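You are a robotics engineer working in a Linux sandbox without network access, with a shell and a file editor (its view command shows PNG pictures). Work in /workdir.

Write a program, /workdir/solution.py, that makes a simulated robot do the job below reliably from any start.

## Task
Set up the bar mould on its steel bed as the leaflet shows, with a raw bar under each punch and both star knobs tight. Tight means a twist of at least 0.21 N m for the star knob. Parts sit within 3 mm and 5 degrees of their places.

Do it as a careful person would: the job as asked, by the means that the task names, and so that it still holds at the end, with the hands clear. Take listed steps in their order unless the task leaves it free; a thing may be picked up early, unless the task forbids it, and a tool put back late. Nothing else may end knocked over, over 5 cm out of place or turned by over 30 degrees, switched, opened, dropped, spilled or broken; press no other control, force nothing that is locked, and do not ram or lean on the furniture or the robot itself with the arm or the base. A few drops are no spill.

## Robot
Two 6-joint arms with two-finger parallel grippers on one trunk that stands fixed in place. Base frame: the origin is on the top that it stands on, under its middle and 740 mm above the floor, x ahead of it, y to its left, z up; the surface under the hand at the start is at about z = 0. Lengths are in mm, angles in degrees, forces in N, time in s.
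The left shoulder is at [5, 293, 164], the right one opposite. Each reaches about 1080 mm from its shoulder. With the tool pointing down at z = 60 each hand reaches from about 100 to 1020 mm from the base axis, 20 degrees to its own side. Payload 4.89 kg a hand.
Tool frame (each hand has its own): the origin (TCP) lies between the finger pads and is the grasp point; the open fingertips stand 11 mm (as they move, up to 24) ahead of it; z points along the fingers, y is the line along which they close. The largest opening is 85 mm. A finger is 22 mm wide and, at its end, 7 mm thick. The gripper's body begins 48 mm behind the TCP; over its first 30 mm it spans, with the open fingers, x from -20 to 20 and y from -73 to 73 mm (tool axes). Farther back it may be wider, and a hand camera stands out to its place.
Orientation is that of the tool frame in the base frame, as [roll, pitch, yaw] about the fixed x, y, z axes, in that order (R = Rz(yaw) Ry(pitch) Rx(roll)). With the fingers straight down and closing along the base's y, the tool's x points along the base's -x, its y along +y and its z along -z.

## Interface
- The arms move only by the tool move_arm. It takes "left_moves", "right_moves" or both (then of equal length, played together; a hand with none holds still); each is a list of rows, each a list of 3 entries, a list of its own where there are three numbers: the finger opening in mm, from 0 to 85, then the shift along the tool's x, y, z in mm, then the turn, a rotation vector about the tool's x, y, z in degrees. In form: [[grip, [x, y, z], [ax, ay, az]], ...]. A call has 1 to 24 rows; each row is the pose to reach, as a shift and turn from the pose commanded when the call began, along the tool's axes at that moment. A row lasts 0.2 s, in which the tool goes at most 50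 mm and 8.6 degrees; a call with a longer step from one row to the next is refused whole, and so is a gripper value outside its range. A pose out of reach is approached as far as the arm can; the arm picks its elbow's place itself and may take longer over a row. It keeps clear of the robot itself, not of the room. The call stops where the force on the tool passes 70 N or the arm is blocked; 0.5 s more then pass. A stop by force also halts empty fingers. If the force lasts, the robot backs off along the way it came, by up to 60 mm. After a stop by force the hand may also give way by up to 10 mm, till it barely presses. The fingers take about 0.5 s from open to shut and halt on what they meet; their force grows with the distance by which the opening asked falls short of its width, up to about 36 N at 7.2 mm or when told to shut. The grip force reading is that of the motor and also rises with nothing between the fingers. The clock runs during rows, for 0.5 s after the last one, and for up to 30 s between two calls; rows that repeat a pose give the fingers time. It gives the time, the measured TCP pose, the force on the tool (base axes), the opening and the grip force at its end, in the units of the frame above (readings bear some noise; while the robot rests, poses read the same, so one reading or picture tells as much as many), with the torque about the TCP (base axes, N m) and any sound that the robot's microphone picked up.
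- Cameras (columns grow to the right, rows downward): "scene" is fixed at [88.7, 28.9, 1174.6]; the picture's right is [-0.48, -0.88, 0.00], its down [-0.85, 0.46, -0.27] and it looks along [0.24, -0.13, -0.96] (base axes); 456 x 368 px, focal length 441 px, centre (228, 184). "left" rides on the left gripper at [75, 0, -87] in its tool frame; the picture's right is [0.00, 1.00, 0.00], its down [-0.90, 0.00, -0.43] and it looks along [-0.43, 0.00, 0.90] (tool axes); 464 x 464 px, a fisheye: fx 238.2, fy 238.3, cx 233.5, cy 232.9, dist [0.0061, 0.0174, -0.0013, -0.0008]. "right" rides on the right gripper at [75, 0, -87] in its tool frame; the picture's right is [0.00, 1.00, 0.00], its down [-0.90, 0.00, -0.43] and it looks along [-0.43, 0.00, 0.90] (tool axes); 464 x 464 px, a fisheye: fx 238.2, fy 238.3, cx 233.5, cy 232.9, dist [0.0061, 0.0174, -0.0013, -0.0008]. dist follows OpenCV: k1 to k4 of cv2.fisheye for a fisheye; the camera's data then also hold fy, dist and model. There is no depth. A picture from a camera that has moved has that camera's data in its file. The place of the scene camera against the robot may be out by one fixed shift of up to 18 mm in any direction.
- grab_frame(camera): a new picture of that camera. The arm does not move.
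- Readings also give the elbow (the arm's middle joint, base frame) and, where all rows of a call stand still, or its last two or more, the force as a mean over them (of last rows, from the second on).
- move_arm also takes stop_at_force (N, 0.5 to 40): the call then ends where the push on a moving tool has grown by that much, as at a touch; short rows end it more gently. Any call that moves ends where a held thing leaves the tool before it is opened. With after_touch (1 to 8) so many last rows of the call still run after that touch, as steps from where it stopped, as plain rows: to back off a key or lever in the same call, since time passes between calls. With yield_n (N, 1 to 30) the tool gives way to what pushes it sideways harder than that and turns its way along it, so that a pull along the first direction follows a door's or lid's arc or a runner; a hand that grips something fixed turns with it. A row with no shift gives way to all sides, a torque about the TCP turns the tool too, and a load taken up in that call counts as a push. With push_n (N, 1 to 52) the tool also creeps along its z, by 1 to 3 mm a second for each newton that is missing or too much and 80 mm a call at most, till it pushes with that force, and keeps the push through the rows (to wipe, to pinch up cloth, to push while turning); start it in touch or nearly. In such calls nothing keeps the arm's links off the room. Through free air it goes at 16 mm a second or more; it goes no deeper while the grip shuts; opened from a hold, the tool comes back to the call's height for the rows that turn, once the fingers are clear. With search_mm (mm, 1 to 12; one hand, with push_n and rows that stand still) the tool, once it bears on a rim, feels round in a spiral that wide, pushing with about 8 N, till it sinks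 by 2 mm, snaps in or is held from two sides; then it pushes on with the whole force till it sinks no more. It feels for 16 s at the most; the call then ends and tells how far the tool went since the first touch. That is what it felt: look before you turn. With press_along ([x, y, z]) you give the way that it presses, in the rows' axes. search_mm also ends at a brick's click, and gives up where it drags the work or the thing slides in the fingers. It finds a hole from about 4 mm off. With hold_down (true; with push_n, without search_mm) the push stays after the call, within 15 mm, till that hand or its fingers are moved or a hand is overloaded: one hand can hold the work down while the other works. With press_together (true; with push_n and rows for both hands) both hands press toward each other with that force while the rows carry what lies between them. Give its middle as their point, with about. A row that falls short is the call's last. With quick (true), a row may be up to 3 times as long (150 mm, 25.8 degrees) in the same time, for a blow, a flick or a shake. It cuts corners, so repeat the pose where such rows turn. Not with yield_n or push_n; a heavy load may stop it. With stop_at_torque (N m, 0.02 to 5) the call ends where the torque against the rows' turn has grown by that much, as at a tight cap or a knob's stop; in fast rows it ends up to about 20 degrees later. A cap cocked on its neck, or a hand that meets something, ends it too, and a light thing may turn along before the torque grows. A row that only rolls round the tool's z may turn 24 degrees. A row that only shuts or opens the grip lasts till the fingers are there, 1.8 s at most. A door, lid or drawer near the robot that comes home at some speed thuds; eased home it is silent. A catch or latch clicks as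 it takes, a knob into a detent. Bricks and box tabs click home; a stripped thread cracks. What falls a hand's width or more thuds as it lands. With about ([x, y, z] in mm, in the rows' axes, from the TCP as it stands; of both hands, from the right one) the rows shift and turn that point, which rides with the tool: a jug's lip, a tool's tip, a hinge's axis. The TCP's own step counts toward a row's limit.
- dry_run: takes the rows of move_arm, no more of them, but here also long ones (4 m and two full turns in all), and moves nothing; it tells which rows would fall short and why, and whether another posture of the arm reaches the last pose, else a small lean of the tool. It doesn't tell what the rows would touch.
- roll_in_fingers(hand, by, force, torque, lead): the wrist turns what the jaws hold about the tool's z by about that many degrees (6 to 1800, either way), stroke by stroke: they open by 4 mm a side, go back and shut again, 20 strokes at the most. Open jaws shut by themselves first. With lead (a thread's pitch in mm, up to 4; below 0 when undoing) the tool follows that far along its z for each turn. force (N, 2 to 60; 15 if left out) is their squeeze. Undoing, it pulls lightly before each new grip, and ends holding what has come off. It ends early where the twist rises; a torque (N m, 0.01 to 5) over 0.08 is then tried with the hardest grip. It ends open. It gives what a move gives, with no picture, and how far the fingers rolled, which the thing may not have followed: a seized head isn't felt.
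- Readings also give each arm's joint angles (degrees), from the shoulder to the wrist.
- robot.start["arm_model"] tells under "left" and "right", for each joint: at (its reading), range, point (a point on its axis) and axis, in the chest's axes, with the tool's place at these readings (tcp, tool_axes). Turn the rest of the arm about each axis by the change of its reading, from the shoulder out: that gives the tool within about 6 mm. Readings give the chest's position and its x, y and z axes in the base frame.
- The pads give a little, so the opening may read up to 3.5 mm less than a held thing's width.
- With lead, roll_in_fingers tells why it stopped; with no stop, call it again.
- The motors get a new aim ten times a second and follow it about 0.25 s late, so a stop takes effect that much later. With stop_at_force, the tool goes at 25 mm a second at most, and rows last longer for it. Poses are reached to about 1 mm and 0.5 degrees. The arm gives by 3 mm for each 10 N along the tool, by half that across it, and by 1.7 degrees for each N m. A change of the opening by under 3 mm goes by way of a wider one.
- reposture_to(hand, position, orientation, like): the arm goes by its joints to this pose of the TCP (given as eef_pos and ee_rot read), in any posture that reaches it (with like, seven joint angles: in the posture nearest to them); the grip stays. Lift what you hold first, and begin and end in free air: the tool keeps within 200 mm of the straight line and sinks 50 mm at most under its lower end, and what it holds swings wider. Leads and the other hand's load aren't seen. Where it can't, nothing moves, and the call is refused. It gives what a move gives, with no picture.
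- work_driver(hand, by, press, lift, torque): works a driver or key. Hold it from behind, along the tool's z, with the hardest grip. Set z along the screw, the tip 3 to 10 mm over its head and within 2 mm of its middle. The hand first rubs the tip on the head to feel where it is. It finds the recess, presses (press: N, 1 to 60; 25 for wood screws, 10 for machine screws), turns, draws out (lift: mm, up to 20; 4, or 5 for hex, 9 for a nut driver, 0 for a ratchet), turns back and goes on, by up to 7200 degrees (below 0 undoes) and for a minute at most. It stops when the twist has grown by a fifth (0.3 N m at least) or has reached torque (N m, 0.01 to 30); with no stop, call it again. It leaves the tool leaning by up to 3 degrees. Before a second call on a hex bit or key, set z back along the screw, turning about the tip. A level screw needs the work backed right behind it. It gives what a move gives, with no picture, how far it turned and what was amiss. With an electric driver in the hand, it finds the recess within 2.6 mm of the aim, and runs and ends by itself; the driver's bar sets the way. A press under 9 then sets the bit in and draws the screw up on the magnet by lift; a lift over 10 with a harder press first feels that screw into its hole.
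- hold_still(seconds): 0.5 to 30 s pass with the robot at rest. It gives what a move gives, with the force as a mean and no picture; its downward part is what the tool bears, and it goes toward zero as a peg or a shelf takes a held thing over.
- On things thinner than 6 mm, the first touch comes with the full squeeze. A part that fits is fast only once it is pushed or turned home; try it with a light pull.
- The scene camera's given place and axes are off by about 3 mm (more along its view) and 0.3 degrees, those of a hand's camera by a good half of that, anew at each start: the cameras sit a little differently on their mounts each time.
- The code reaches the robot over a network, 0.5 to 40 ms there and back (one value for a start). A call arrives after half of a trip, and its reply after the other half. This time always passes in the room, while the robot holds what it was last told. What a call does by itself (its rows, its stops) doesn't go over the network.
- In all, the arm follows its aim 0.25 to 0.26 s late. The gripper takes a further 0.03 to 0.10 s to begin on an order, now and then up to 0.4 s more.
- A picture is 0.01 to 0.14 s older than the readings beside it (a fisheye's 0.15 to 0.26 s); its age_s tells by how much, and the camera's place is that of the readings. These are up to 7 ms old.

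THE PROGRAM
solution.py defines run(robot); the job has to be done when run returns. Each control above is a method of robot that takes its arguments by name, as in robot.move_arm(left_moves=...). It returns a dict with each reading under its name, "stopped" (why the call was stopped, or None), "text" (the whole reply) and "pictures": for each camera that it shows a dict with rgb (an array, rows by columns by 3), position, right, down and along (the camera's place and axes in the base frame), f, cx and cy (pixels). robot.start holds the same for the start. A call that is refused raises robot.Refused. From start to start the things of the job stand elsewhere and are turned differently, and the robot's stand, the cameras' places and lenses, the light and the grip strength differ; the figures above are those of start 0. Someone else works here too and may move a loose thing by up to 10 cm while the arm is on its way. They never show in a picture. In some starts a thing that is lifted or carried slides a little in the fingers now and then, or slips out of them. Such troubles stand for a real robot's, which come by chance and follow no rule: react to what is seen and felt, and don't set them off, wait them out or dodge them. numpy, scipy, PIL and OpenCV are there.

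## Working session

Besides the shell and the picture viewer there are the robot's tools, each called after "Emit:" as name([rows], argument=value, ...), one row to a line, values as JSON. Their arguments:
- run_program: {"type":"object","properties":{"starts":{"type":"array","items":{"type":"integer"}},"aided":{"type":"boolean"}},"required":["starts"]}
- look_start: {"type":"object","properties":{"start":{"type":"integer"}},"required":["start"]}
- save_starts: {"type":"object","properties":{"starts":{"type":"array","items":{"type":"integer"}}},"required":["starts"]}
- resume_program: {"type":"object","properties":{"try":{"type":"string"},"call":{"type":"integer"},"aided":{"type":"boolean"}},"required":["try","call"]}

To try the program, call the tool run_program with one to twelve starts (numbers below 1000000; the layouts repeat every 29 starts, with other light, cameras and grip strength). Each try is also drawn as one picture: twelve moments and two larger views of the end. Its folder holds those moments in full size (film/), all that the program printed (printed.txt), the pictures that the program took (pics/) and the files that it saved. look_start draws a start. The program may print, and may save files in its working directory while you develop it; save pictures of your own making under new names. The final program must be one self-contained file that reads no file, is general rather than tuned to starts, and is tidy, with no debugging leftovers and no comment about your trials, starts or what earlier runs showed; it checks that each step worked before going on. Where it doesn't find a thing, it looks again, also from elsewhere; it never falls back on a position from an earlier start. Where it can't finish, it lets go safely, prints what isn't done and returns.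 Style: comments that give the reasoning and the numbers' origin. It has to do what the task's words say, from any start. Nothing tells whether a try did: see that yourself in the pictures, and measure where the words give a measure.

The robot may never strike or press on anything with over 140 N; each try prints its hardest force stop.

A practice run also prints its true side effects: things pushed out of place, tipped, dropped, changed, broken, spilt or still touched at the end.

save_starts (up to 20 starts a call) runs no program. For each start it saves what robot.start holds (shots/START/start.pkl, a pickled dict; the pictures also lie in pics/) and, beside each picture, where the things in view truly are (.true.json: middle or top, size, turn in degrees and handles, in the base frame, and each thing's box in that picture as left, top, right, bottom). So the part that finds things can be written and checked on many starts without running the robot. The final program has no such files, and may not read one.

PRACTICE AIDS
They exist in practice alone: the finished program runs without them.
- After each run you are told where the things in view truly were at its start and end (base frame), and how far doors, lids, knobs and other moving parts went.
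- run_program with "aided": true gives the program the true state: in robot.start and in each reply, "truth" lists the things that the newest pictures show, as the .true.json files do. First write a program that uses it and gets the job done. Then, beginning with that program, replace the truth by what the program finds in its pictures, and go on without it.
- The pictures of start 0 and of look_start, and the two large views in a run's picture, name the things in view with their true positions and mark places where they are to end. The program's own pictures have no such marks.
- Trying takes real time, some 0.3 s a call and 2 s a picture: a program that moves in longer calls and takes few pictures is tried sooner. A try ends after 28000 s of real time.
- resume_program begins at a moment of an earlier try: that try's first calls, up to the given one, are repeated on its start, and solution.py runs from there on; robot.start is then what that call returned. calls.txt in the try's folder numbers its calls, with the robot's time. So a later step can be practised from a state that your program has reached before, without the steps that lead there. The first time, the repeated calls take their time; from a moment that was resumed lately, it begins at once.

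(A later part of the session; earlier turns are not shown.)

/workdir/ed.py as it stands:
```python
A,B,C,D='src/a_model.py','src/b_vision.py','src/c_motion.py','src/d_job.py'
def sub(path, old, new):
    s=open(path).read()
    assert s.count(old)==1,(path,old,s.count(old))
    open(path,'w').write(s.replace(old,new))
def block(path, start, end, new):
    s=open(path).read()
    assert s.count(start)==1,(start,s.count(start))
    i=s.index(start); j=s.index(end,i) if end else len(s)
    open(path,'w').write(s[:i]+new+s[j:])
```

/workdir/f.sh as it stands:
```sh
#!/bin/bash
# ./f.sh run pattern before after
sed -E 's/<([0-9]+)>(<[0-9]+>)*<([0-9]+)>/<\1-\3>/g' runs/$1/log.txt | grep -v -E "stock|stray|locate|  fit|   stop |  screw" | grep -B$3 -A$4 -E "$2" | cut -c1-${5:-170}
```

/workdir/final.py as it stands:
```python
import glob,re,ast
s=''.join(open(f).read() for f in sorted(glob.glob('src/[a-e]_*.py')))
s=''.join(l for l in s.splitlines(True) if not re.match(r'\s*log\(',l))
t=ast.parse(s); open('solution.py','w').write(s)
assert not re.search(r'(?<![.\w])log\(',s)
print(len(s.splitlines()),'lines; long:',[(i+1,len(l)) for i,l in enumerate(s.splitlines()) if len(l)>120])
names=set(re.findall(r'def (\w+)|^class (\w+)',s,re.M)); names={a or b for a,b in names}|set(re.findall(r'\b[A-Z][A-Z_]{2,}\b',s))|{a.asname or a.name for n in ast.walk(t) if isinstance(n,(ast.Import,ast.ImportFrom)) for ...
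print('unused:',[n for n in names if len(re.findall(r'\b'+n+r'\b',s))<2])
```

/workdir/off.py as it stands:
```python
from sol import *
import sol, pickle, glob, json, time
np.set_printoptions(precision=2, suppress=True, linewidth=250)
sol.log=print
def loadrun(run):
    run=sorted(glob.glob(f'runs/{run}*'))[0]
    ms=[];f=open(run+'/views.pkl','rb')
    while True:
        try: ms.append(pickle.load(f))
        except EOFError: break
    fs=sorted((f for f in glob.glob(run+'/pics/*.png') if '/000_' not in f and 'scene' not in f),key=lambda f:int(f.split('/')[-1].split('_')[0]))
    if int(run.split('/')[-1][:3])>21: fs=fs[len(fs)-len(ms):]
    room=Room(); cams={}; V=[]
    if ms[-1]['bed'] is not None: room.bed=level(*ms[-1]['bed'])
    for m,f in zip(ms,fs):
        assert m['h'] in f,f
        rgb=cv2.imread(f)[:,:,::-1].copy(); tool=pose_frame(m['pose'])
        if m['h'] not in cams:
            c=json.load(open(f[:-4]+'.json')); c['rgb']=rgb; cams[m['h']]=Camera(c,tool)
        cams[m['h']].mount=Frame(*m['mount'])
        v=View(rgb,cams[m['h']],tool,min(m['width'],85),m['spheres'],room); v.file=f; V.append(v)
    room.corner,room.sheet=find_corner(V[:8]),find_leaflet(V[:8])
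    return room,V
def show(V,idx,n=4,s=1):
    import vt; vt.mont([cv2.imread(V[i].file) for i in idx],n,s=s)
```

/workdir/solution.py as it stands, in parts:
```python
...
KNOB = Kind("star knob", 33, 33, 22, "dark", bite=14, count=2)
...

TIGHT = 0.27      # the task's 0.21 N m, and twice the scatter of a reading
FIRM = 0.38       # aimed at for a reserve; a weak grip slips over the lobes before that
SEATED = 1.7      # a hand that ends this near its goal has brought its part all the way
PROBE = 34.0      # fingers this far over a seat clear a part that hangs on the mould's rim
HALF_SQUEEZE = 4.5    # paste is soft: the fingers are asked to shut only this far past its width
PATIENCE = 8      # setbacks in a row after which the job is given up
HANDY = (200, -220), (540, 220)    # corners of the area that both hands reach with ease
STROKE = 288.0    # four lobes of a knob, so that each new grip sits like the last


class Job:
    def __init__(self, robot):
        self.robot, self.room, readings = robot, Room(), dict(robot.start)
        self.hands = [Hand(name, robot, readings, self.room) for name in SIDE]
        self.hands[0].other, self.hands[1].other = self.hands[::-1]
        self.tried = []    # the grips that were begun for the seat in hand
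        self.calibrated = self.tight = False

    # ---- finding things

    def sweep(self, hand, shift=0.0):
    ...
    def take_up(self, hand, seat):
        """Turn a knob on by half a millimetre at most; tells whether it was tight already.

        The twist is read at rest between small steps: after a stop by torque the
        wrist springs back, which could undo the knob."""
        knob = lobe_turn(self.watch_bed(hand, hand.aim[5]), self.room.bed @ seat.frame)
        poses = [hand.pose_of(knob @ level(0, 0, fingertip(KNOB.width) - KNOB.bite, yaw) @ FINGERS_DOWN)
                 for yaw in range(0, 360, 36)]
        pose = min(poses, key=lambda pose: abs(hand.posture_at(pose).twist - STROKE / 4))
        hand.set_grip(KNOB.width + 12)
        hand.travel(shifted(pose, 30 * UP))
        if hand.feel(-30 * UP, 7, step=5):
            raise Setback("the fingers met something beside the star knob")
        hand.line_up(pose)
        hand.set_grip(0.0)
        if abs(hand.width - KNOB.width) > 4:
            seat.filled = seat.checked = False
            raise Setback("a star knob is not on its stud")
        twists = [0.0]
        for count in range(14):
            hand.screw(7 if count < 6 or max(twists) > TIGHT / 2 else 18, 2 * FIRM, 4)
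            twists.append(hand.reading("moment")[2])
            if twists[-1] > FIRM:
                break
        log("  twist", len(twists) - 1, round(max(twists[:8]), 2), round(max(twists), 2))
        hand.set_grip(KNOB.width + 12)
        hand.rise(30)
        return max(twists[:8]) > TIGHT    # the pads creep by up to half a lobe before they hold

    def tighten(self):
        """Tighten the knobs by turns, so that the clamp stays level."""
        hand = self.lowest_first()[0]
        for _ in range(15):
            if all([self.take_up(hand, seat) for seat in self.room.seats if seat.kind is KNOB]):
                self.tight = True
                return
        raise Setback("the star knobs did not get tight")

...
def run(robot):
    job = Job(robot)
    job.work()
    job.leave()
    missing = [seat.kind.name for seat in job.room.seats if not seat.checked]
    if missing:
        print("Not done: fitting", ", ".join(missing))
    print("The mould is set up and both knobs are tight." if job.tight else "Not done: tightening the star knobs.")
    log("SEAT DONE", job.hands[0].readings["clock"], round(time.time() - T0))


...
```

```bash
cd /workdir; ./f.sh 038_start80 "SETBACK" 6 4 | head -90
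```

```text
SEAT punch 504.40 394 29
<71>  sight punch [ 445.63 -309.53   32.  ] 94.96 [1. 1. 1. 1.] 0.96 0.89
  sight punch [ 446.04 -310.7    18.  ] 89.09 [0.   0.16 1.   0.17] 0.90 0.10
  grip right [15.   -0.   13.39] [ 444.33 -294.59   45.39  180.     -0.    274.96] 30 510.50
  closed 0.00 33.0 [-1.03  0.79 -0.59 -0.    0.1   0.34]
<72>  held [13.8  5.2] 0.00
SETBACK the fingers missed the punch
  FOUND 18 [ 452. -396.   32.] False
SEAT punch 571.60 453 45
<85>  sight punch [ 451.71 -396.26   32.  ] 94.81 [1. 1. 1. 1.] 0.97 0.91
  sight punch [ 451.86 -397.59   18.  ] 89.00 [0.   0.15 1.   0.17] 0.95 0.09
--
<100>  sight punch [ 503.05 -267.26   32.  ] 88.41 [1. 1. 1. 1.] 0.98 0.90
  sight punch [ 502.74 -268.5    18.  ] 94.26 [0.   0.14 1.   0.18] 0.97 0.09
  grip right [15.   -0.   13.39] [ 503.47 -252.27   45.39  180.     -0.    268.41] 30 722.50
  closed 17.70 41.2 [-0.47 -1.23  1.11 -0.4  -0.1   0.09]
<101>  held [ 0.  -2.6] 17.70
   SLIP 120 -> [453. -77. 145.] 2.10 stopped in row 8 (
SETBACK the punch slipped out of the fingers
  FOUND 32 [ 521. -224.   18.] False
SEAT punch 785.50 646 66
<114>  sight punch [ 526.66 -230.01   32.  ] 85.87 [1.   0.07 0.   0.93] 0.90 0.44
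  sight punch [ 521.08 -223.81   18.  ] 85.84 [1. 1. 1. 1.] 0.98 0.91
--
  shows 0.93
SEAT star knob 1001.80 891 76
<131>  sight star knob [ 114.48 -316.34   22.  ] 29.14 [ 1. nan nan nan] 0.98 0.70
  grip left [ 4.91  3.57 11.49] [ 117.03 -310.84   33.49  180.     15.     65.14] 45 1016.90
  closed 33.00 41.1 [ 0.17  0.24  1.01  0.1  -0.1  -0.24]
<132>  held [0. 0.] 33.00
SETBACK the star knob needs another grip
  put down [ 200.99 -218.72   34.5   180.     15.     81.  ] [ 0.91 -2.08  0.2   0.2   0.2   0.1 ] [-0.02 -0.01  0.02]
SEAT star knob 1092.20 957 83
<141>  sight star knob [ 200.62 -224.42   22.  ] -27.32 [ 1. nan nan nan] 0.97 0.77
  grip left [ 0.    0.   13.64] [ 200.62 -224.42   35.64  180.      0.    260.68] 45 1106.20
  closed 32.70 40.4 [ 0.48  0.12 -0.64  0.1   0.1   0.02]
<142>  held [0. 0.] 32.70
   SLIP 35 -> [ 201. -225.  110.] 2.50 stopped in row 8 (
SETBACK the star knob slipped out of the fingers
SEAT star knob 1205.40 1039 90
<160>  sight star knob [ 201.92 -225.17   22.  ] -13.73 [ 1. nan nan nan] 0.95 0.82
  grip right [ 0.    0.   17.84] [ 201.92 -225.17   39.84  180.      0.    346.27] 45 1219.50
  closed 32.80 40.4 [ 0.18  1.17 -0.14  0.1  -0.   -0.07]
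```

View /workdir/runs/038_start80/film.png

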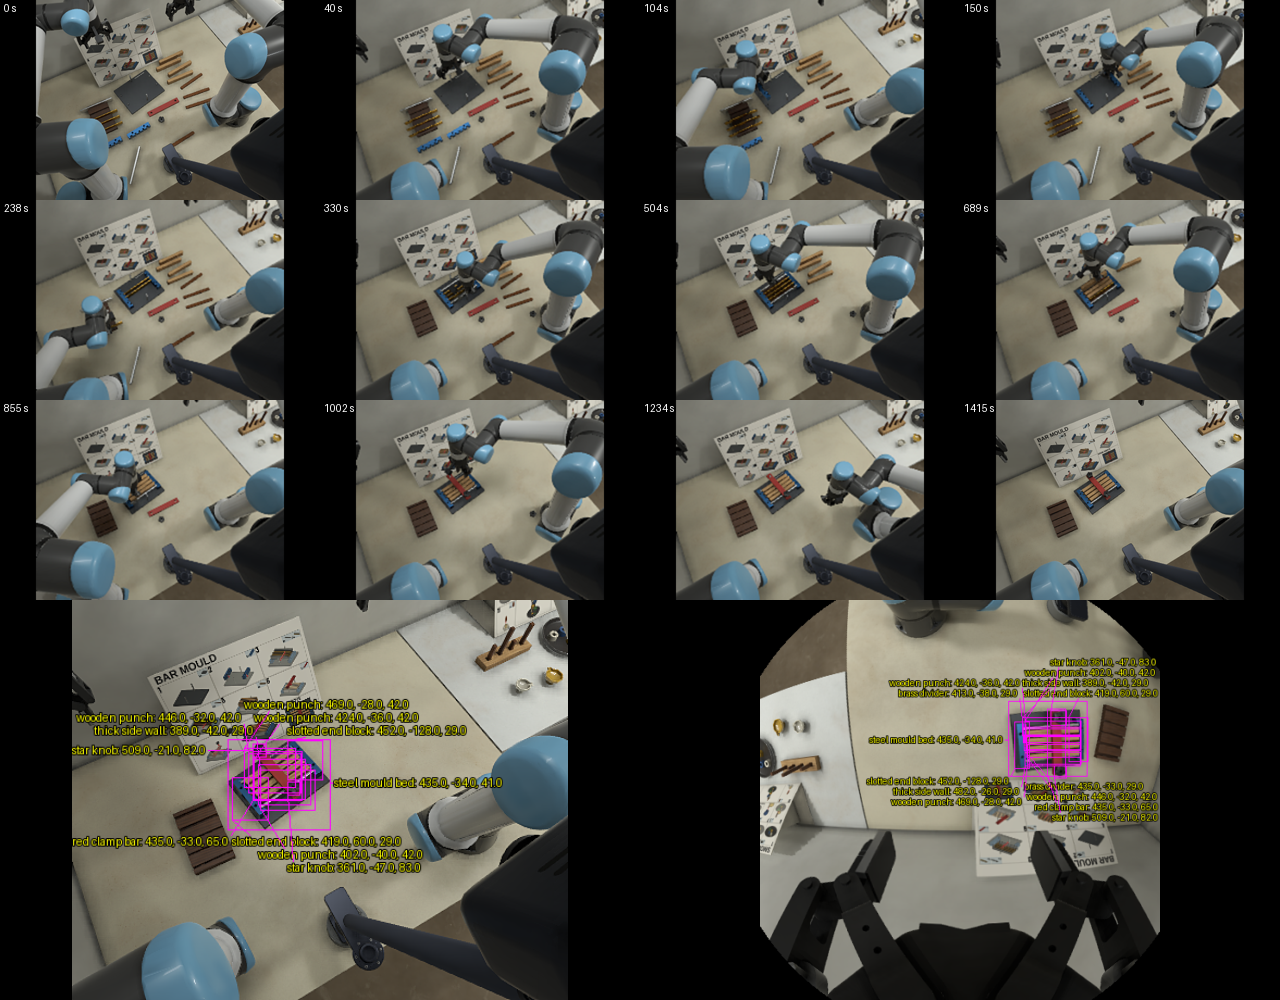

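```bash
cd /workdir && python3 - <<'E'
from ed import *
sub(D,'''        self.calibrated = self.tight = False
''','''        self.calibrated = False
        self.twists = [0.0, 0.0]    # what the knobs withstood when last tried

    @property
    def tight(self):
        return min(self.twists) > TIGHT
''')
sub(D,'''"""Turn a knob on by half a millimetre at most; tells whether it was tight already.
''','''"""Turn a knob on by half a millimetre at most; gives the twist that it withstood at first.
''')
sub(D,'''        return max(twists[:8]) > TIGHT    # the''','''        return max(twists[:8])    # the''')
sub(D,'''            if all([self.take_up(hand, seat) for seat in self.room.seats if seat.kind is KNOB]):
                self.tight = True
                return
''','''            self.twists = [self.take_up(hand, seat) for seat in self.room.seats if seat.kind is KNOB]
            if self.tight:
                return
''')
sub(D,'''    print("The mould is set up and both knobs are tight." if job.tight else "Not done: tightening the star knobs.")
''','''    if job.tight:
        print("The mould is set up; its knobs withstand {:.2f} and {:.2f} N m.".format(*job.twists))
    else:
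        print("Not done: tightening the star knobs.")
''')
block(D,'TIGHT = 0.27 ','\n\nclass Job','''TIGHT = 0.27          # the task's 0.21 N m, and twice the scatter of a reading
FIRM = 0.38           # aimed at for a reserve; a weak grip slips over the lobes before that
STROKE = 288.0        # four lobes of a knob, so that each new grip sits like the last
SEATED = 1.7          # a hand that ends this near its goal has brought its part all the way
PROBE = 34.0          # fingers this far over a seat clear a part that hangs on the mould's rim
HALF_SQUEEZE = 4.5    # paste is soft: the fingers are asked to shut only this far past its width
PATIENCE = 8          # setbacks in a row after which the job is given up
HANDY = (200, -220), (540, 220)    # corners of the area that both hands reach with ease
''')
E
cp -r src src_039; python3 final.py; python3 -m pyflakes solution.py 2>&1 | head; grep -n -i -E "time\.|pickle|open\(|start [0-9]|trial|debug" solution.py
```

```text
1792 lines; long: []
unused: ['INTER_LINEAR', '__matmul__', 'run', 'INTER_CUBIC', 'MORPH_CLOSE', 'BORDER_CONSTANT']
python3.13: No module named pyflakes
```

Emit:
run_program(starts=[66,67,68,69,70,71,72,73,74,75,76,77])

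```text
start 66: the program ran to its end; ended at 1104 s after 805 calls; force stops 0; side effects: none; picture: runs/039_start66/film.png
truly, at the start (base frame, mm): steel mould bed middle [399.0, 72.0, 41.0], turned -91.0 degrees; slotted end block middle [153.0, 217.0, 15.0], turned 59.0 degrees; slotted end block middle [307.0, 281.0, 15.0], turned -11.0 degrees; brass divider middle [370.0, 338.0, 23.0], turned -88.0 degrees; brass divider middle [408.0, 339.0, 23.0], turned -88.0 degrees; brass divider middle [446.0, 341.0, 23.0], turned -88.0 degrees; thick side wall middle [484.0, 342.0, 23.0], turned -88.0 degrees; thick side wall middle [522.0, 344.0, 23.0], turned -88.0 degrees; raw paste bar middle [209.0, -207.0, 6.0], turned -85.0 degrees; wooden punch middle [410.0, -170.0, 16.0], turned -53.0 degrees; raw paste bar middle [251.0, -202.0, 6.0], turned -87.0 degrees; wooden punch middle [156.0, -272.0, 16.0], turned -98.0 degrees; raw paste bar middle [303.0, -226.0, 6.0], turned -80.0 degrees; wooden punch middle [500.0, -230.0, 16.0], turned -87.0 degrees; raw paste bar middle [117.0, -39.0, 6.0], turned -108.0 degrees; wooden punch middle [617.0, -304.0, 16.0], turned 59.0 degrees
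truly, at the end (base frame, mm): steel mould bed middle [399.0, 71.0, 41.0], turned -91.0 degrees; slotted end block middle [398.0, -24.0, 29.0], turned -91.0 degrees; slotted end block middle [401.0, 167.0, 29.0], turned 89.0 degrees; brass divider middle [399.0, 72.0, 29.0], turned -91.0 degrees; brass divider middle [422.0, 70.0, 29.0], turned -91.0 degrees; brass divider middle [377.0, 72.0, 29.0], turned -91.0 degrees; thick side wall middle [447.0, 72.0, 29.0], turned -91.0 degrees; thick side wall middle [352.0, 72.0, 29.0], turned -91.0 degrees; wooden punch middle [433.0, 71.0, 42.0], turned -91.0 degrees; wooden punch middle [365.0, 72.0, 42.0], turned -91.0 degrees; wooden punch middle [411.0, 70.0, 42.0], turned -91.0 degrees; wooden punch middle [388.0, 71.0, 42.0], turned 89.0 degrees; red clamp bar middle [399.0, 71.0, 64.0], turned 89.0 degrees; star knob middle [324.0, 73.0, 82.0], turned -143.0 degrees; star knob middle [474.0, 70.0, 83.0], turned -95.0 degrees
The mould is set up; its knobs withstand 0.37 and 0.41 N m.

start 67: the program ran to its end; ended at 1152 s after 834 calls; force stops 0; side effects: none; picture: runs/039_start67/film.png
truly, at the start (base frame, mm): steel mould bed middle [429.0, -76.0, 41.0], turned -78.0 degrees; slotted end block middle [136.0, 83.0, 15.0], turned -23.0 degrees; slotted end block middle [234.0, 187.0, 15.0], turned 92.0 degrees; brass divider middle [374.0, 280.0, 23.0], turned -108.0 degrees; brass divider middle [410.0, 268.0, 23.0], turned -108.0 degrees; brass divider middle [446.0, 257.0, 23.0], turned -108.0 degrees; thick side wall middle [482.0, 245.0, 23.0], turned -108.0 degrees; thick side wall middle [519.0, 234.0, 23.0], turned -108.0 degrees; raw paste bar middle [70.0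, -158.0, 6.0], turned 114.0 degrees; wooden punch middle [389.0, -308.0, 16.0], turned -87.0 degrees; raw paste bar middle [237.0, -278.0, 6.0], turned -103.0 degrees; wooden punch middle [440.0, -309.0, 16.0], turned -95.0 degrees; raw paste bar middle [304.0, -340.0, 6.0], turned -90.0 degrees; wooden punch middle [498.0, -307.0, 16.0], turned -89.0 degrees; raw paste bar middle [346.0, -305.0, 6.0], turned -90.0 degrees; wooden punch middle [539.0, -340.0, 16.0], turned -88.0 degrees
truly, at the end (base frame, mm): steel mould bed middle [429.0, -76.0, 41.0], turned -78.0 degrees; slotted end block middle [410.0, 17.0, 29.0], turned 102.0 degrees; slotted end block middle [449.0, -170.0, 29.0], turned -78.0 degrees; brass divider middle [451.0, -72.0, 29.0], turned -78.0 degrees; brass divider middle [429.0, -77.0, 29.0], turned -78.0 degrees; brass divider middle [407.0, -82.0, 29.0], turned -78.0 degrees; thick side wall middle [475.0, -66.0, 29.0], turned -78.0 degrees; thick side wall middle [382.0, -85.0, 29.0], turned -78.0 degrees; wooden punch middle [418.0, -78.0, 42.0], turned -78.0 degrees; wooden punch middle [440.0, -75.0, 42.0], turned -78.0 degrees; wooden punch middle [396.0, -84.0, 42.0], turned -78.0 degrees; wooden punch middle [463.0, -70.0, 42.0], turned -78.0 degrees; red clamp bar middle [429.0, -77.0, 65.0], turned 102.0 degrees; star knob middle [502.0, -61.0, 82.0], turned 166.0 degrees; star knob middle [355.0, -92.0, 82.0], turned -80.0 degrees
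Setback: the punch slipped out of the fingers
The mould is set up; its knobs withstand 0.40 and 0.40 N m.

start 68: the program ran to its end; ended at 1133 s after 826 calls; force stops 0; side effects: none; picture: runs/039_start68/film.png
truly, at the start (base frame, mm): steel mould bed middle [352.0, -77.0, 41.0], turned -90.0 degrees; slotted end block middle [109.0, 224.0, 15.0], turned -156.0 degrees; slotted end block middle [198.0, 164.0, 15.0], turned -5.0 degrees; brass divider middle [327.0, 207.0, 23.0], turned -62.0 degrees; brass divider middle [360.0, 225.0, 23.0], turned -62.0 degrees; brass divider middle [394.0, 243.0, 23.0], turned -62.0 degrees; thick side wall middle [427.0, 261.0, 23.0], turned -62.0 degrees; thick side wall middle [461.0, 279.0, 23.0], turned -62.0 degrees; raw paste bar middle [149.0, -304.0, 6.0], turned -90.0 degrees; wooden punch middle [484.0, -124.0, 16.0], turned -92.0 degrees; raw paste bar middle [213.0, -289.0, 6.0], turned -74.0 degrees; wooden punch middle [364.0, -346.0, 16.0], turned -83.0 degrees; raw paste bar middle [59.0, -188.0, 6.0], turned 135.0 degrees; wooden punch middle [433.0, -314.0, 16.0], turned -80.0 degrees; raw paste bar middle [289.0, -400.0, 6.0], turned 79.0 degrees; wooden punch middle [485.0, -317.0, 16.0], turned -91.0 degrees
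truly, at the end (base frame, mm): steel mould bed middle [351.0, -77.0, 41.0], turned -90.0 degrees; slotted end block middle [352.0, -173.0, 29.0], turned -90.0 degrees; slotted end block middle [351.0, 18.0, 29.0], turned 90.0 degrees; brass divider middle [374.0, -78.0, 29.0], turned -90.0 degrees; brass divider middle [351.0, -78.0, 29.0], turned -90.0 degrees; brass divider middle [329.0, -78.0, 29.0], turned -90.0 degrees; thick side wall middle [399.0, -76.0, 29.0], turned -90.0 degrees; thick side wall middle [304.0, -78.0, 29.0], turned 90.0 degrees; raw paste bar middle [318.0, -77.0, 20.0], turned -90.0 degrees; wooden punch middle [318.0, -77.0, 42.0], turned -90.0 degrees; raw paste bar middle [385.0, -77.0, 20.0], turned -90.0 degrees; wooden punch middle [340.0, -76.0, 42.0], turned -90.0 degrees; raw paste bar middle [363.0, -77.0, 20.0], turned 91.0 degrees; wooden punch middle [385.0, -77.0, 42.0], turned -90.0 degrees; raw paste bar middle [340.0, -77.0, 20.0], turned 90.0 degrees; wooden punch middle [362.0, -77.0, 42.0], turned -90.0 degrees
Setback: the side wall slipped out of the fingers
The mould is set up; its knobs withstand 0.38 and 0.48 N m.

start 69: the program ran to its end; ended at 1223 s after 890 calls; force stops 0; side effects: none; picture: runs/039_start69/film.png
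truly, at the start (base frame, mm): steel mould bed middle [368.0, -92.0, 41.0], turned -90.0 degrees; slotted end block middle [91.0, 119.0, 15.0], turned 8.0 degrees; slotted end block middle [210.0, 286.0, 15.0], turned 170.0 degrees; brass divider middle [279.0, 244.0, 23.0], turned -94.0 degrees; brass divider middle [317.0, 242.0, 23.0], turned -94.0 degrees; brass divider middle [355.0, 240.0, 23.0], turned -94.0 degrees; thick side wall middle [393.0, 237.0, 23.0], turned -94.0 degrees; thick side wall middle [431.0, 235.0, 23.0], turned -94.0 degrees; raw paste bar middle [94.0, -229.0, 6.0], turned -22.0 degrees; wooden punch middle [435.0, -310.0, 16.0], turned -90.0 degrees; raw paste bar middle [202.0, -305.0, 6.0], turned -90.0 degrees; wooden punch middle [375.0, -340.0, 16.0], turned -101.0 degrees; raw paste bar middle [250.0, -332.0, 6.0], turned 89.0 degrees; wooden punch middle [585.0, -385.0, 16.0], turned 100.0 degrees; raw paste bar middle [312.0, -314.0, 6.0], turned -80.0 degrees; wooden punch middle [515.0, -348.0, 16.0], turned -79.0 degrees
truly, at the end (base frame, mm): steel mould bed middle [367.0, -92.0, 41.0], turned -89.0 degrees; slotted end block middle [366.0, 4.0, 29.0], turned 90.0 degrees; slotted end block middle [368.0, -187.0, 29.0], turned -89.0 degrees; brass divider middle [390.0, -91.0, 29.0], turned -89.0 degrees; brass divider middle [345.0, -93.0, 29.0], turned -89.0 degrees; brass divider middle [367.0, -93.0, 29.0], turned -89.0 degrees; thick side wall middle [414.0, -90.0, 29.0], turned -89.0 degrees; thick side wall middle [320.0, -91.0, 29.0], turned -89.0 degrees; wooden punch middle [378.0, -93.0, 42.0], turned -89.0 degrees; wooden punch middle [333.0, -93.0, 42.0], turned -89.0 degrees; wooden punch middle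 [356.0, -92.0, 42.0], turned 91.0 degrees; wooden punch middle [401.0, -93.0, 42.0], turned -89.0 degrees; red clamp bar middle [368.0, -93.0, 65.0], turned -89.0 degrees; star knob middle [442.0, -91.0, 83.0], turned -106.0 degrees; star knob middle [292.0, -93.0, 82.0], turned 111.0 degrees
Setback: the brass divider slipped out of the fingers
Setback: the fingers missed the star knob
The mould is set up; its knobs withstand 0.44 and 0.37 N m.

start 70: the program ran to its end; ended at 1037 s after 762 calls; force stops 0; side effects: none; picture: runs/039_start70/film.png
truly, at the start (base frame, mm): steel mould bed middle [449.0, -32.0, 41.0], turned -87.0 degrees; slotted end block middle [52.0, 122.0, 15.0], turned 137.0 degrees; slotted end block middle [173.0, 118.0, 15.0], turned -159.0 degrees; brass divider middle [329.0, 206.0, 23.0], turned -74.0 degrees; brass divider middle [366.0, 217.0, 23.0], turned -74.0 degrees; brass divider middle [402.0, 228.0, 23.0], turned -74.0 degrees; thick side wall middle [439.0, 238.0, 23.0], turned -74.0 degrees; thick side wall middle [475.0, 249.0, 23.0], turned -74.0 degrees; raw paste bar middle [200.0, -342.0, 6.0], turned -84.0 degrees; wooden punch middle [397.0, -276.0, 16.0], turned -95.0 degrees; raw paste bar middle [265.0, -273.0, 6.0], turned -92.0 degrees; wooden punch middle [448.0, -294.0, 16.0], turned -90.0 degrees; raw paste bar middle [234.0, -95.0, 6.0], turned 86.0 degrees; wooden punch middle [492.0, -273.0, 16.0], turned -89.0 degrees; raw paste bar middle [316.0, -235.0, 6.0], turned -84.0 degrees; wooden punch middle [539.0, -305.0, 16.0], turned -90.0 degrees
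truly, at the end (base frame, mm): steel mould bed middle [449.0, -32.0, 41.0], turned -87.0 degrees; slotted end block middle [455.0, -127.0, 29.0], turned -87.0 degrees; slotted end block middle [444.0, 63.0, 29.0], turned 93.0 degrees; brass divider middle [472.0, -31.0, 29.0], turned -87.0 degrees; brass divider middle [449.0, -33.0, 29.0], turned -87.0 degrees; brass divider middle [427.0, -34.0, 29.0], turned -87.0 degrees; thick side wall middle [402.0, -34.0, 29.0], turned -87.0 degrees; thick side wall middle [497.0, -29.0, 29.0], turned -87.0 degrees; wooden punch middle [415.0, -34.0, 42.0], turned -87.0 degrees; wooden punch middle [438.0, -34.0, 42.0], turned -87.0 degrees; wooden punch middle [461.0, -32.0, 42.0], turned -87.0 degrees; wooden punch middle [484.0, -31.0, 42.0], turned -87.0 degrees; red clamp bar middle [449.0, -33.0, 65.0], turned 93.0 degrees; star knob middle [524.0, -28.0, 83.0], turned -95.0 degrees; star knob middle [374.0, -37.0, 82.0], turned -103.0 degrees
The mould is set up; its knobs withstand 0.28 and 0.44 N m.

start 71: the program ran to its end; ended at 1059 s after 767 calls; force stops 0; side effects: none; picture: runs/039_start71/film.png
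truly, at the start (base frame, mm): steel mould bed middle [415.0, 45.0, 41.0], turned -90.0 degrees; slotted end block middle [167.0, 355.0, 15.0], turned -3.0 degrees; slotted end block middle [291.0, 387.0, 15.0], turned 172.0 degrees; brass divider middle [374.0, 322.0, 23.0], turned -111.0 degrees; brass divider middle [409.0, 308.0, 23.0], turned -111.0 degrees; brass divider middle [445.0, 295.0, 23.0], turned -111.0 degrees; thick side wall middle [480.0, 281.0, 23.0], turned -111.0 degrees; thick side wall middle [241.0, 244.0, 15.0], turned 87.0 degrees; raw paste bar middle [213.0, -200.0, 6.0], turned -94.0 degrees; wooden punch middle [386.0, -221.0, 16.0], turned -84.0 degrees; raw paste bar middle [252.0, -205.0, 6.0], turned -90.0 degrees; wooden punch middle [468.0, -223.0, 16.0], turned -98.0 degrees; raw paste bar middle [317.0, -273.0, 6.0], turned 103.0 degrees; wooden punch middle [619.0, -246.0, 16.0], turned -171.0 degrees; raw paste bar middle [126.0, -46.0, 6.0], turned 98.0 degrees; wooden punch middle [538.0, -34.0, 16.0], turned 91.0 degrees
truly, at the end (base frame, mm): steel mould bed middle [415.0, 45.0, 41.0], turned -90.0 degrees; slotted end block middle [415.0, -50.0, 29.0], turned -90.0 degrees; slotted end block middle [415.0, 140.0, 29.0], turned 90.0 degrees; brass divider middle [392.0, 46.0, 29.0], turned -90.0 degrees; brass divider middle [415.0, 45.0, 29.0], turned -90.0 degrees; brass divider middle [438.0, 45.0, 29.0], turned -90.0 degrees; thick side wall middle [367.0, 46.0, 29.0], turned -90.0 degrees; thick side wall middle [462.0, 46.0, 29.0], turned 90.0 degrees; wooden punch middle [426.0, 45.0, 42.0], turned -90.0 degrees; wooden punch middle [404.0, 45.0, 42.0], turned -90.0 degrees; wooden punch middle [381.0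, 46.0, 42.0], turned -90.0 degrees; wooden punch middle [449.0, 45.0, 42.0], turned 90.0 degrees; red clamp bar middle [415.0, 45.0, 65.0], turned 90.0 degrees; star knob middle [340.0, 45.0, 83.0], turned -26.0 degrees; star knob middle [490.0, 45.0, 83.0], turned -96.0 degrees
Setback: the fingers missed the punch
The mould is set up; its knobs withstand 0.50 and 0.62 N m.

start 72: the program ran to its end; ended at 1045 s after 785 calls; force stops 0; side effects: none; picture: runs/039_start72/film.png
truly, at the start (base frame, mm): steel mould bed middle [435.0, -44.0, 41.0], turned -104.0 degrees; slotted end block middle [218.0, 220.0, 15.0], turned 84.0 degrees; slotted end block middle [181.0, 104.0, 15.0], turned 129.0 degrees; brass divider middle [349.0, 210.0, 23.0], turned -90.0 degrees; brass divider middle [387.0, 210.0, 23.0], turned -90.0 degrees; brass divider middle [425.0, 210.0, 23.0], turned -90.0 degrees; thick side wall middle [463.0, 210.0, 23.0], turned -90.0 degrees; thick side wall middle [585.0, 303.0, 15.0], turned -91.0 degrees; raw paste bar middle [210.0, -270.0, 6.0], turned -90.0 degrees; wooden punch middle [416.0, -343.0, 16.0], turned -83.0 degrees; raw paste bar middle [264.0, -278.0, 6.0], turned -97.0 degrees; wooden punch middle [602.0, -379.0, 16.0], turned -7.0 degrees; raw paste bar middle [94.0, -256.0, 6.0], turned -59.0 degrees; wooden punch middle [477.0, -318.0, 16.0], turned -92.0 degrees; raw paste bar middle [356.0, -352.0, 6.0], turned -98.0 degrees; wooden punch middle [308.0, -310.0, 16.0], turned 89.0 degrees
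truly, at the end (base frame, mm): steel mould bed middle [434.0, -45.0, 41.0], turned -104.0 degrees; slotted end block middle [457.0, 48.0, 29.0], turned 76.0 degrees; slotted end block middle [412.0, -137.0, 29.0], turned -104.0 degrees; brass divider middle [434.0, -45.0, 29.0], turned -104.0 degrees; brass divider middle [456.0, -50.0, 29.0], turned -104.0 degrees; brass divider middle [413.0, -39.0, 29.0], turned -104.0 degrees; thick side wall middle [388.0, -33.0, 29.0], turned -104.0 degrees; thick side wall middle [480.0, -56.0, 29.0], turned -104.0 degrees; wooden punch middle [468.0, -52.0, 42.0], turned -104.0 degrees; wooden punch middle [401.0, -36.0, 42.0], turned 76.0 degrees; wooden punch middle [446.0, -46.0, 42.0], turned -104.0 degrees; wooden punch middle [424.0, -41.0, 42.0], turned 76.0 degrees; red clamp bar middle [435.0, -44.0, 65.0], turned -104.0 degrees; star knob middle [361.0, -27.0, 83.0], turned 5.0 degrees; star knob middle [507.0, -62.0, 82.0], turned 44.0 degrees
The mould is set up; its knobs withstand 0.29 and 0.63 N m.

start 73: the program ran to its end; ended at 1223 s after 897 calls; force stops 0; side effects: none; picture: runs/039_start73/film.png
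truly, at the start (base frame, mm): steel mould bed middle [445.0, -30.0, 41.0], turned -89.0 degrees; slotted end block middle [222.0, 240.0, 15.0], turned 71.0 degrees; slotted end block middle [287.0, 87.0, 15.0], turned 142.0 degrees; brass divider middle [370.0, 256.0, 23.0], turned -92.0 degrees; brass divider middle [408.0, 254.0, 23.0], turned -92.0 degrees; brass divider middle [446.0, 253.0, 23.0], turned -92.0 degrees; thick side wall middle [484.0, 252.0, 23.0], turned -92.0 degrees; thick side wall middle [522.0, 251.0, 23.0], turned -92.0 degrees; raw paste bar middle [106.0, -281.0, 6.0], turned -53.0 degrees; wooden punch middle [399.0, -276.0, 16.0], turned -94.0 degrees; raw paste bar middle [210.0, -350.0, 6.0], turned -109.0 degrees; wooden punch middle [481.0, -298.0, 16.0], turned -99.0 degrees; raw paste bar middle [276.0, -272.0, 6.0], turned -85.0 degrees; wooden punch middle [628.0, -411.0, 16.0], turned 93.0 degrees; raw paste bar middle [355.0, -285.0, 6.0], turned -91.0 degrees; wooden punch middle [537.0, -321.0, 16.0], turned -86.0 degrees
truly, at the end (base frame, mm): steel mould bed middle [445.0, -31.0, 41.0], turned -89.0 degrees; slotted end block middle [447.0, -126.0, 29.0], turned -89.0 degrees; slotted end block middle [444.0, 65.0, 29.0], turned 91.0 degrees; brass divider middle [446.0, -31.0, 29.0], turned -89.0 degrees; brass divider middle [423.0, -30.0, 29.0], turned -89.0 degrees; thick side wall middle [398.0, -31.0, 29.0], turned -89.0 degrees; thick side wall middle [493.0, -29.0, 29.0], turned -89.0 degrees; wooden punch middle [479.0, -30.0, 42.0], turned -89.0 degrees; wooden punch middle [411.0, -30.0, 42.0], turned -89.0 degrees; wooden punch middle [457.0, -29.0, 42.0], turned 91.0 degrees; wooden punch middle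 [434.0, -31.0, 42.0], turned -89.0 degrees; red clamp bar middle [445.0, -31.0, 65.0], turned -89.0 degrees; star knob middle [520.0, -29.0, 82.0], turned 131.0 degrees; star knob middle [370.0, -32.0, 82.0], turned 79.0 degrees
Setback: the star knob needs another grip
The mould is set up; its knobs withstand 0.42 and 0.44 N m.

start 74: the program ran to its end; ended at 1652 s after 1187 calls; force stops 0; side effects: none; picture: runs/039_start74/film.png
truly, at the start (base frame, mm): steel mould bed middle [426.0, 70.0, 41.0], turned -93.0 degrees; slotted end block middle [272.0, 204.0, 15.0], turned -162.0 degrees; slotted end block middle [271.0, 419.0, 15.0], turned -179.0 degrees; brass divider middle [339.0, 301.0, 23.0], turned -91.0 degrees; brass divider middle [377.0, 300.0, 23.0], turned -91.0 degrees; brass divider middle [415.0, 299.0, 23.0], turned -91.0 degrees; thick side wall middle [453.0, 298.0, 23.0], turned -91.0 degrees; thick side wall middle [491.0, 297.0, 23.0], turned -91.0 degrees; raw paste bar middle [136.0, -261.0, 6.0], turned -33.0 degrees; wooden punch middle [398.0, -193.0, 16.0], turned -96.0 degrees; raw paste bar middle [114.0, -96.0, 6.0], turned 94.0 degrees; wooden punch middle [443.0, -205.0, 16.0], turned -90.0 degrees; raw paste bar middle [278.0, -260.0, 6.0], turned 111.0 degrees; wooden punch middle [504.0, -253.0, 16.0], turned 96.0 degrees; raw paste bar middle [352.0, -180.0, 6.0], turned -88.0 degrees; wooden punch middle [631.0, -203.0, 16.0], turned -11.0 degrees
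truly, at the end (base frame, mm): steel mould bed middle [426.0, 70.0, 41.0], turned -93.0 degrees; slotted end block middle [431.0, 165.0, 29.0], turned 87.0 degrees; slotted end block middle [422.0, -26.0, 29.0], turned -93.0 degrees; brass divider middle [426.0, 70.0, 29.0], turned -93.0 degrees; brass divider middle [449.0, 68.0, 29.0], turned -93.0 degrees; brass divider middle [403.0, 70.0, 29.0], turned -93.0 degrees; thick side wall middle [474.0, 68.0, 29.0], turned -93.0 degrees; thick side wall middle [379.0, 72.0, 29.0], turned -93.0 degrees; wooden punch middle [415.0, 69.0, 42.0], turned -93.0 degrees; wooden punch middle [437.0, 68.0, 42.0], turned -93.0 degrees; wooden punch middle [460.0, 69.0, 42.0], turned 87.0 degrees; wooden punch middle [392.0, 70.0, 42.0], turned -93.0 degrees; red clamp bar middle [425.0, 69.0, 65.0], turned 87.0 degrees; star knob middle [501.0, 66.0, 83.0], turned 53.0 degrees; star knob middle [351.0, 73.0, 82.0], turned -73.0 degrees
Setback: the clamp bar slipped out of the fingers
Setback: the fingers missed the clamp bar
Setback: the fingers missed the clamp bar
Setback: no clamp bar was found within reach
The mould is set up; its knobs withstand 0.47 and 0.41 N m.

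start 75: the program ran to its end; ended at 1091 s after 818 calls; force stops 0; side effects: none; picture: runs/039_start75/film.png
truly, at the start (base frame, mm): steel mould bed middle [377.0, 6.0, 41.0], turned 107.0 degrees; slotted end block middle [159.0, 314.0, 15.0], turned -10.0 degrees; slotted end block middle [163.0, 160.0, 15.0], turned 131.0 degrees; brass divider middle [319.0, 265.0, 23.0], turned -82.0 degrees; brass divider middle [356.0, 270.0, 23.0], turned -82.0 degrees; brass divider middle [394.0, 275.0, 23.0], turned -82.0 degrees; thick side wall middle [432.0, 280.0, 23.0], turned -82.0 degrees; thick side wall middle [469.0, 286.0, 23.0], turned -82.0 degrees; raw paste bar middle [44.0, -221.0, 6.0], turned 82.0 degrees; wooden punch middle [345.0, -255.0, 16.0], turned -90.0 degrees; raw paste bar middle [147.0, -11.0, 6.0], turned -62.0 degrees; wooden punch middle [393.0, -278.0, 16.0], turned -100.0 degrees; raw paste bar middle [231.0, -215.0, 6.0], turned -91.0 degrees; wooden punch middle [455.0, -292.0, 16.0], turned -93.0 degrees; raw paste bar middle [272.0, -255.0, 6.0], turned 92.0 degrees; wooden punch middle [612.0, -329.0, 16.0], turned -32.0 degrees
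truly, at the end (base frame, mm): steel mould bed middle [377.0, 6.0, 41.0], turned 107.0 degrees; slotted end block middle [405.0, -85.0, 29.0], turned -73.0 degrees; slotted end block middle [349.0, 97.0, 29.0], turned 107.0 degrees; brass divider middle [399.0, 12.0, 29.0], turned -73.0 degrees; brass divider middle [377.0, 6.0, 29.0], turned -73.0 degrees; brass divider middle [355.0, 0.0, 29.0], turned -73.0 degrees; thick side wall middle [332.0, -7.0, 29.0], turned -73.0 degrees; thick side wall middle [423.0, 20.0, 29.0], turned -73.0 degrees; wooden punch middle [388.0, 9.0, 42.0], turned -73.0 degrees; wooden punch middle [410.0, 17.0, 42.0], turned -73.0 degrees; wooden punch middle [367.0, 2.0, 42.0], turned -73.0 degrees; wooden punch middle [344.0, -4.0, 42.0], turned -73.0 degrees; red clamp bar middle [376.0, 5.0, 65.0], turned -73.0 degrees; star knob middle [305.0, -16.0, 82.0], turned -156.0 degrees; star knob middle [449.0, 28.0, 83.0], turned 150.0 degrees
The mould is set up; its knobs withstand 0.47 and 0.38 N m.

start 76: the program ran to its end; ended at 1191 s after 890 calls; force stops 0; side effects: none; picture: runs/039_start76/film.png
truly, at the start (base frame, mm): steel mould bed middle [425.0, -78.0, 41.0], turned -94.0 degrees; slotted end block middle [262.0, 298.0, 15.0], turned 10.0 degrees; slotted end block middle [170.0, 91.0, 15.0], turned 37.0 degrees; brass divider middle [347.0, 232.0, 23.0], turned -77.0 degrees; brass divider middle [384.0, 241.0, 23.0], turned -77.0 degrees; brass divider middle [421.0, 249.0, 23.0], turned -77.0 degrees; thick side wall middle [458.0, 257.0, 23.0], turned -77.0 degrees; thick side wall middle [495.0, 266.0, 23.0], turned -77.0 degrees; raw paste bar middle [213.0, -264.0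, 6.0], turned -92.0 degrees; wooden punch middle [386.0, -320.0, 16.0], turned -93.0 degrees; raw paste bar middle [167.0, -277.0, 6.0], turned -90.0 degrees; wooden punch middle [624.0, -388.0, 16.0], turned 65.0 degrees; raw paste bar middle [271.0, -307.0, 6.0], turned -106.0 degrees; wooden punch middle [487.0, -348.0, 16.0], turned 98.0 degrees; raw paste bar middle [344.0, -301.0, 6.0], turned -88.0 degrees; wooden punch middle [543.0, -320.0, 16.0], turned -90.0 degrees
truly, at the end (base frame, mm): steel mould bed middle [424.0, -78.0, 41.0], turned -94.0 degrees; slotted end block middle [432.0, 17.0, 29.0], turned 86.0 degrees; slotted end block middle [418.0, -173.0, 29.0], turned -94.0 degrees; brass divider middle [447.0, -81.0, 29.0], turned -94.0 degrees; brass divider middle [425.0, -79.0, 29.0], turned -94.0 degrees; brass divider middle [402.0, -76.0, 29.0], turned -94.0 degrees; thick side wall middle [377.0, -73.0, 29.0], turned -94.0 degrees; thick side wall middle [472.0, -80.0, 29.0], turned -94.0 degrees; wooden punch middle [413.0, -77.0, 42.0], turned -94.0 degrees; wooden punch middle [390.0, -75.0, 42.0], turned 86.0 degrees; wooden punch middle [459.0, -81.0, 42.0], turned 86.0 degrees; wooden punch middle [436.0, -79.0, 42.0], turned -94.0 degrees; red clamp bar middle [425.0, -78.0, 65.0], turned -95.0 degrees; star knob middle [350.0, -73.0, 82.0], turned -32.0 degrees; star knob middle [499.0, -83.0, 82.0], turned 174.0 degrees
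Setback: the punch slipped out of the fingers
Setback: the fingers missed the punch
The mould is set up; its knobs withstand 0.45 and 0.45 N m.

start 77: the program ran to its end; ended at 1897 s after 1290 calls; force stops 0; side effects: none; picture: runs/039_start77/film.png
truly, at the start (base frame, mm): steel mould bed middle [445.0, -3.0, 41.0], turned -90.0 degrees; slotted end block middle [222.0, 257.0, 15.0], turned -148.0 degrees; slotted end block middle [86.0, 134.0, 15.0], turned -178.0 degrees; brass divider middle [345.0, 231.0, 23.0], turned -86.0 degrees; brass divider middle [383.0, 234.0, 23.0], turned -86.0 degrees; brass divider middle [421.0, 236.0, 23.0], turned -86.0 degrees; thick side wall middle [459.0, 239.0, 23.0], turned -86.0 degrees; thick side wall middle [497.0, 241.0, 23.0], turned -86.0 degrees; raw paste bar middle [201.0, -291.0, 6.0], turned -90.0 degrees; wooden punch middle [120.0, -174.0, 16.0], turned -74.0 degrees; raw paste bar middle [237.0, -385.0, 6.0], turned -88.0 degrees; wooden punch middle [426.0, -222.0, 16.0], turned -105.0 degrees; raw paste bar middle [308.0, -196.0, 6.0], turned -87.0 degrees; wooden punch middle [490.0, -262.0, 16.0], turned -87.0 degrees; raw paste bar middle [368.0, -218.0, 6.0], turned -92.0 degrees; wooden punch middle [533.0, -275.0, 16.0], turned -86.0 degrees
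truly, at the end (base frame, mm): steel mould bed middle [445.0, -3.0, 41.0], turned -90.0 degrees; slotted end block middle [445.0, -99.0, 29.0], turned -90.0 degrees; slotted end block middle [444.0, 92.0, 29.0], turned 90.0 degrees; brass divider middle [467.0, -3.0, 29.0], turned -90.0 degrees; brass divider middle [445.0, -4.0, 29.0], turned -90.0 degrees; brass divider middle [422.0, -3.0, 29.0], turned -90.0 degrees; thick side wall middle [397.0, -2.0, 29.0], turned -90.0 degrees; thick side wall middle [492.0, -4.0, 29.0], turned 90.0 degrees; wooden punch middle [456.0, -3.0, 42.0], turned -90.0 degrees; wooden punch middle [433.0, -3.0, 42.0], turned -90.0 degrees; wooden punch middle [410.0, -4.0, 42.0], turned -90.0 degrees; wooden punch middle [479.0, -3.0, 42.0], turned -90.0 degrees; red clamp bar middle [444.0, -4.0, 64.0], turned -90.0 degrees; star knob middle [520.0, -3.0, 82.0], turned -44.0 degrees; star knob middle [370.0, -4.0, 82.0], turned -143.0 degrees
Setback: the side wall slipped out of the fingers
Setback: the fingers met something beside the side wall
Setback: the side wall is not where it was seen
Setback: the fingers missed the side wall
Setback: the fingers missed the side wall
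The mould is set up; its knobs withstand 0.41 and 0.45 N m.
```

```bash
cd /workdir; cp solution.py final_039.py; ls runs/039_start68 runs/039_start68/film; ls runs/039_start68/pics | tail -4; ls runs/039_start73/pics | tail -4; cat sv.py
```

```text
runs/039_start68:
calls.txt
film
film.png
pics
printed.txt
solution.py

runs/039_start68/film:
00_0s.png
01_42s.png
02_95s.png
03_139s.png
04_197s.png
05_280s.png
06_348s.png
07_490s.png
08_677s.png
09_836s.png
10_983s.png
11_1133s.png
843_right.json
843_right.png
864_right.json
864_right.png
924_right.json
924_right.png
940_right.json
940_right.png
from off import *
import sys,vt
ims=[]
for a in sys.argv[2:]:
    run,ns=a.split(':'); room,V=loadrun(run); ims+=[cv2.imread(V[int(n)].file) for n in ns.split(',')]
vt.mont(ims,int(sys.argv[1]),s=.8)
```

```bash
cd /workdir && cat > last.py <<'E'
import sys,glob,cv2,numpy as np,re
ims=[]
for r in sorted(glob.glob(f'runs/{sys.argv[1]}_start*'),key=lambda r:int(r.split('start')[1])):
    f=sorted(glob.glob(r+'/pics/*.png'),key=lambda f:int(re.findall(r'(\d+)_\w+\.png',f)[0]))[-1]
    im=cv2.imread(f)[60:330,80:390]; im=cv2.resize(im,None,fx=1.3,fy=1.3,interpolation=cv2.INTER_CUBIC)
    cv2.putText(im,r.split('start')[1],(5,20),0,0.7,(0,255,255),2); ims.append(im)
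while len(ims)%4: ims.append(0*ims[0])
cv2.imwrite('v/last.png',np.vstack([np.hstack(ims[i:i+4]) for i in range(0,len(ims),4)]))
E
python3 last.py 039
```

```text
(no output)
```

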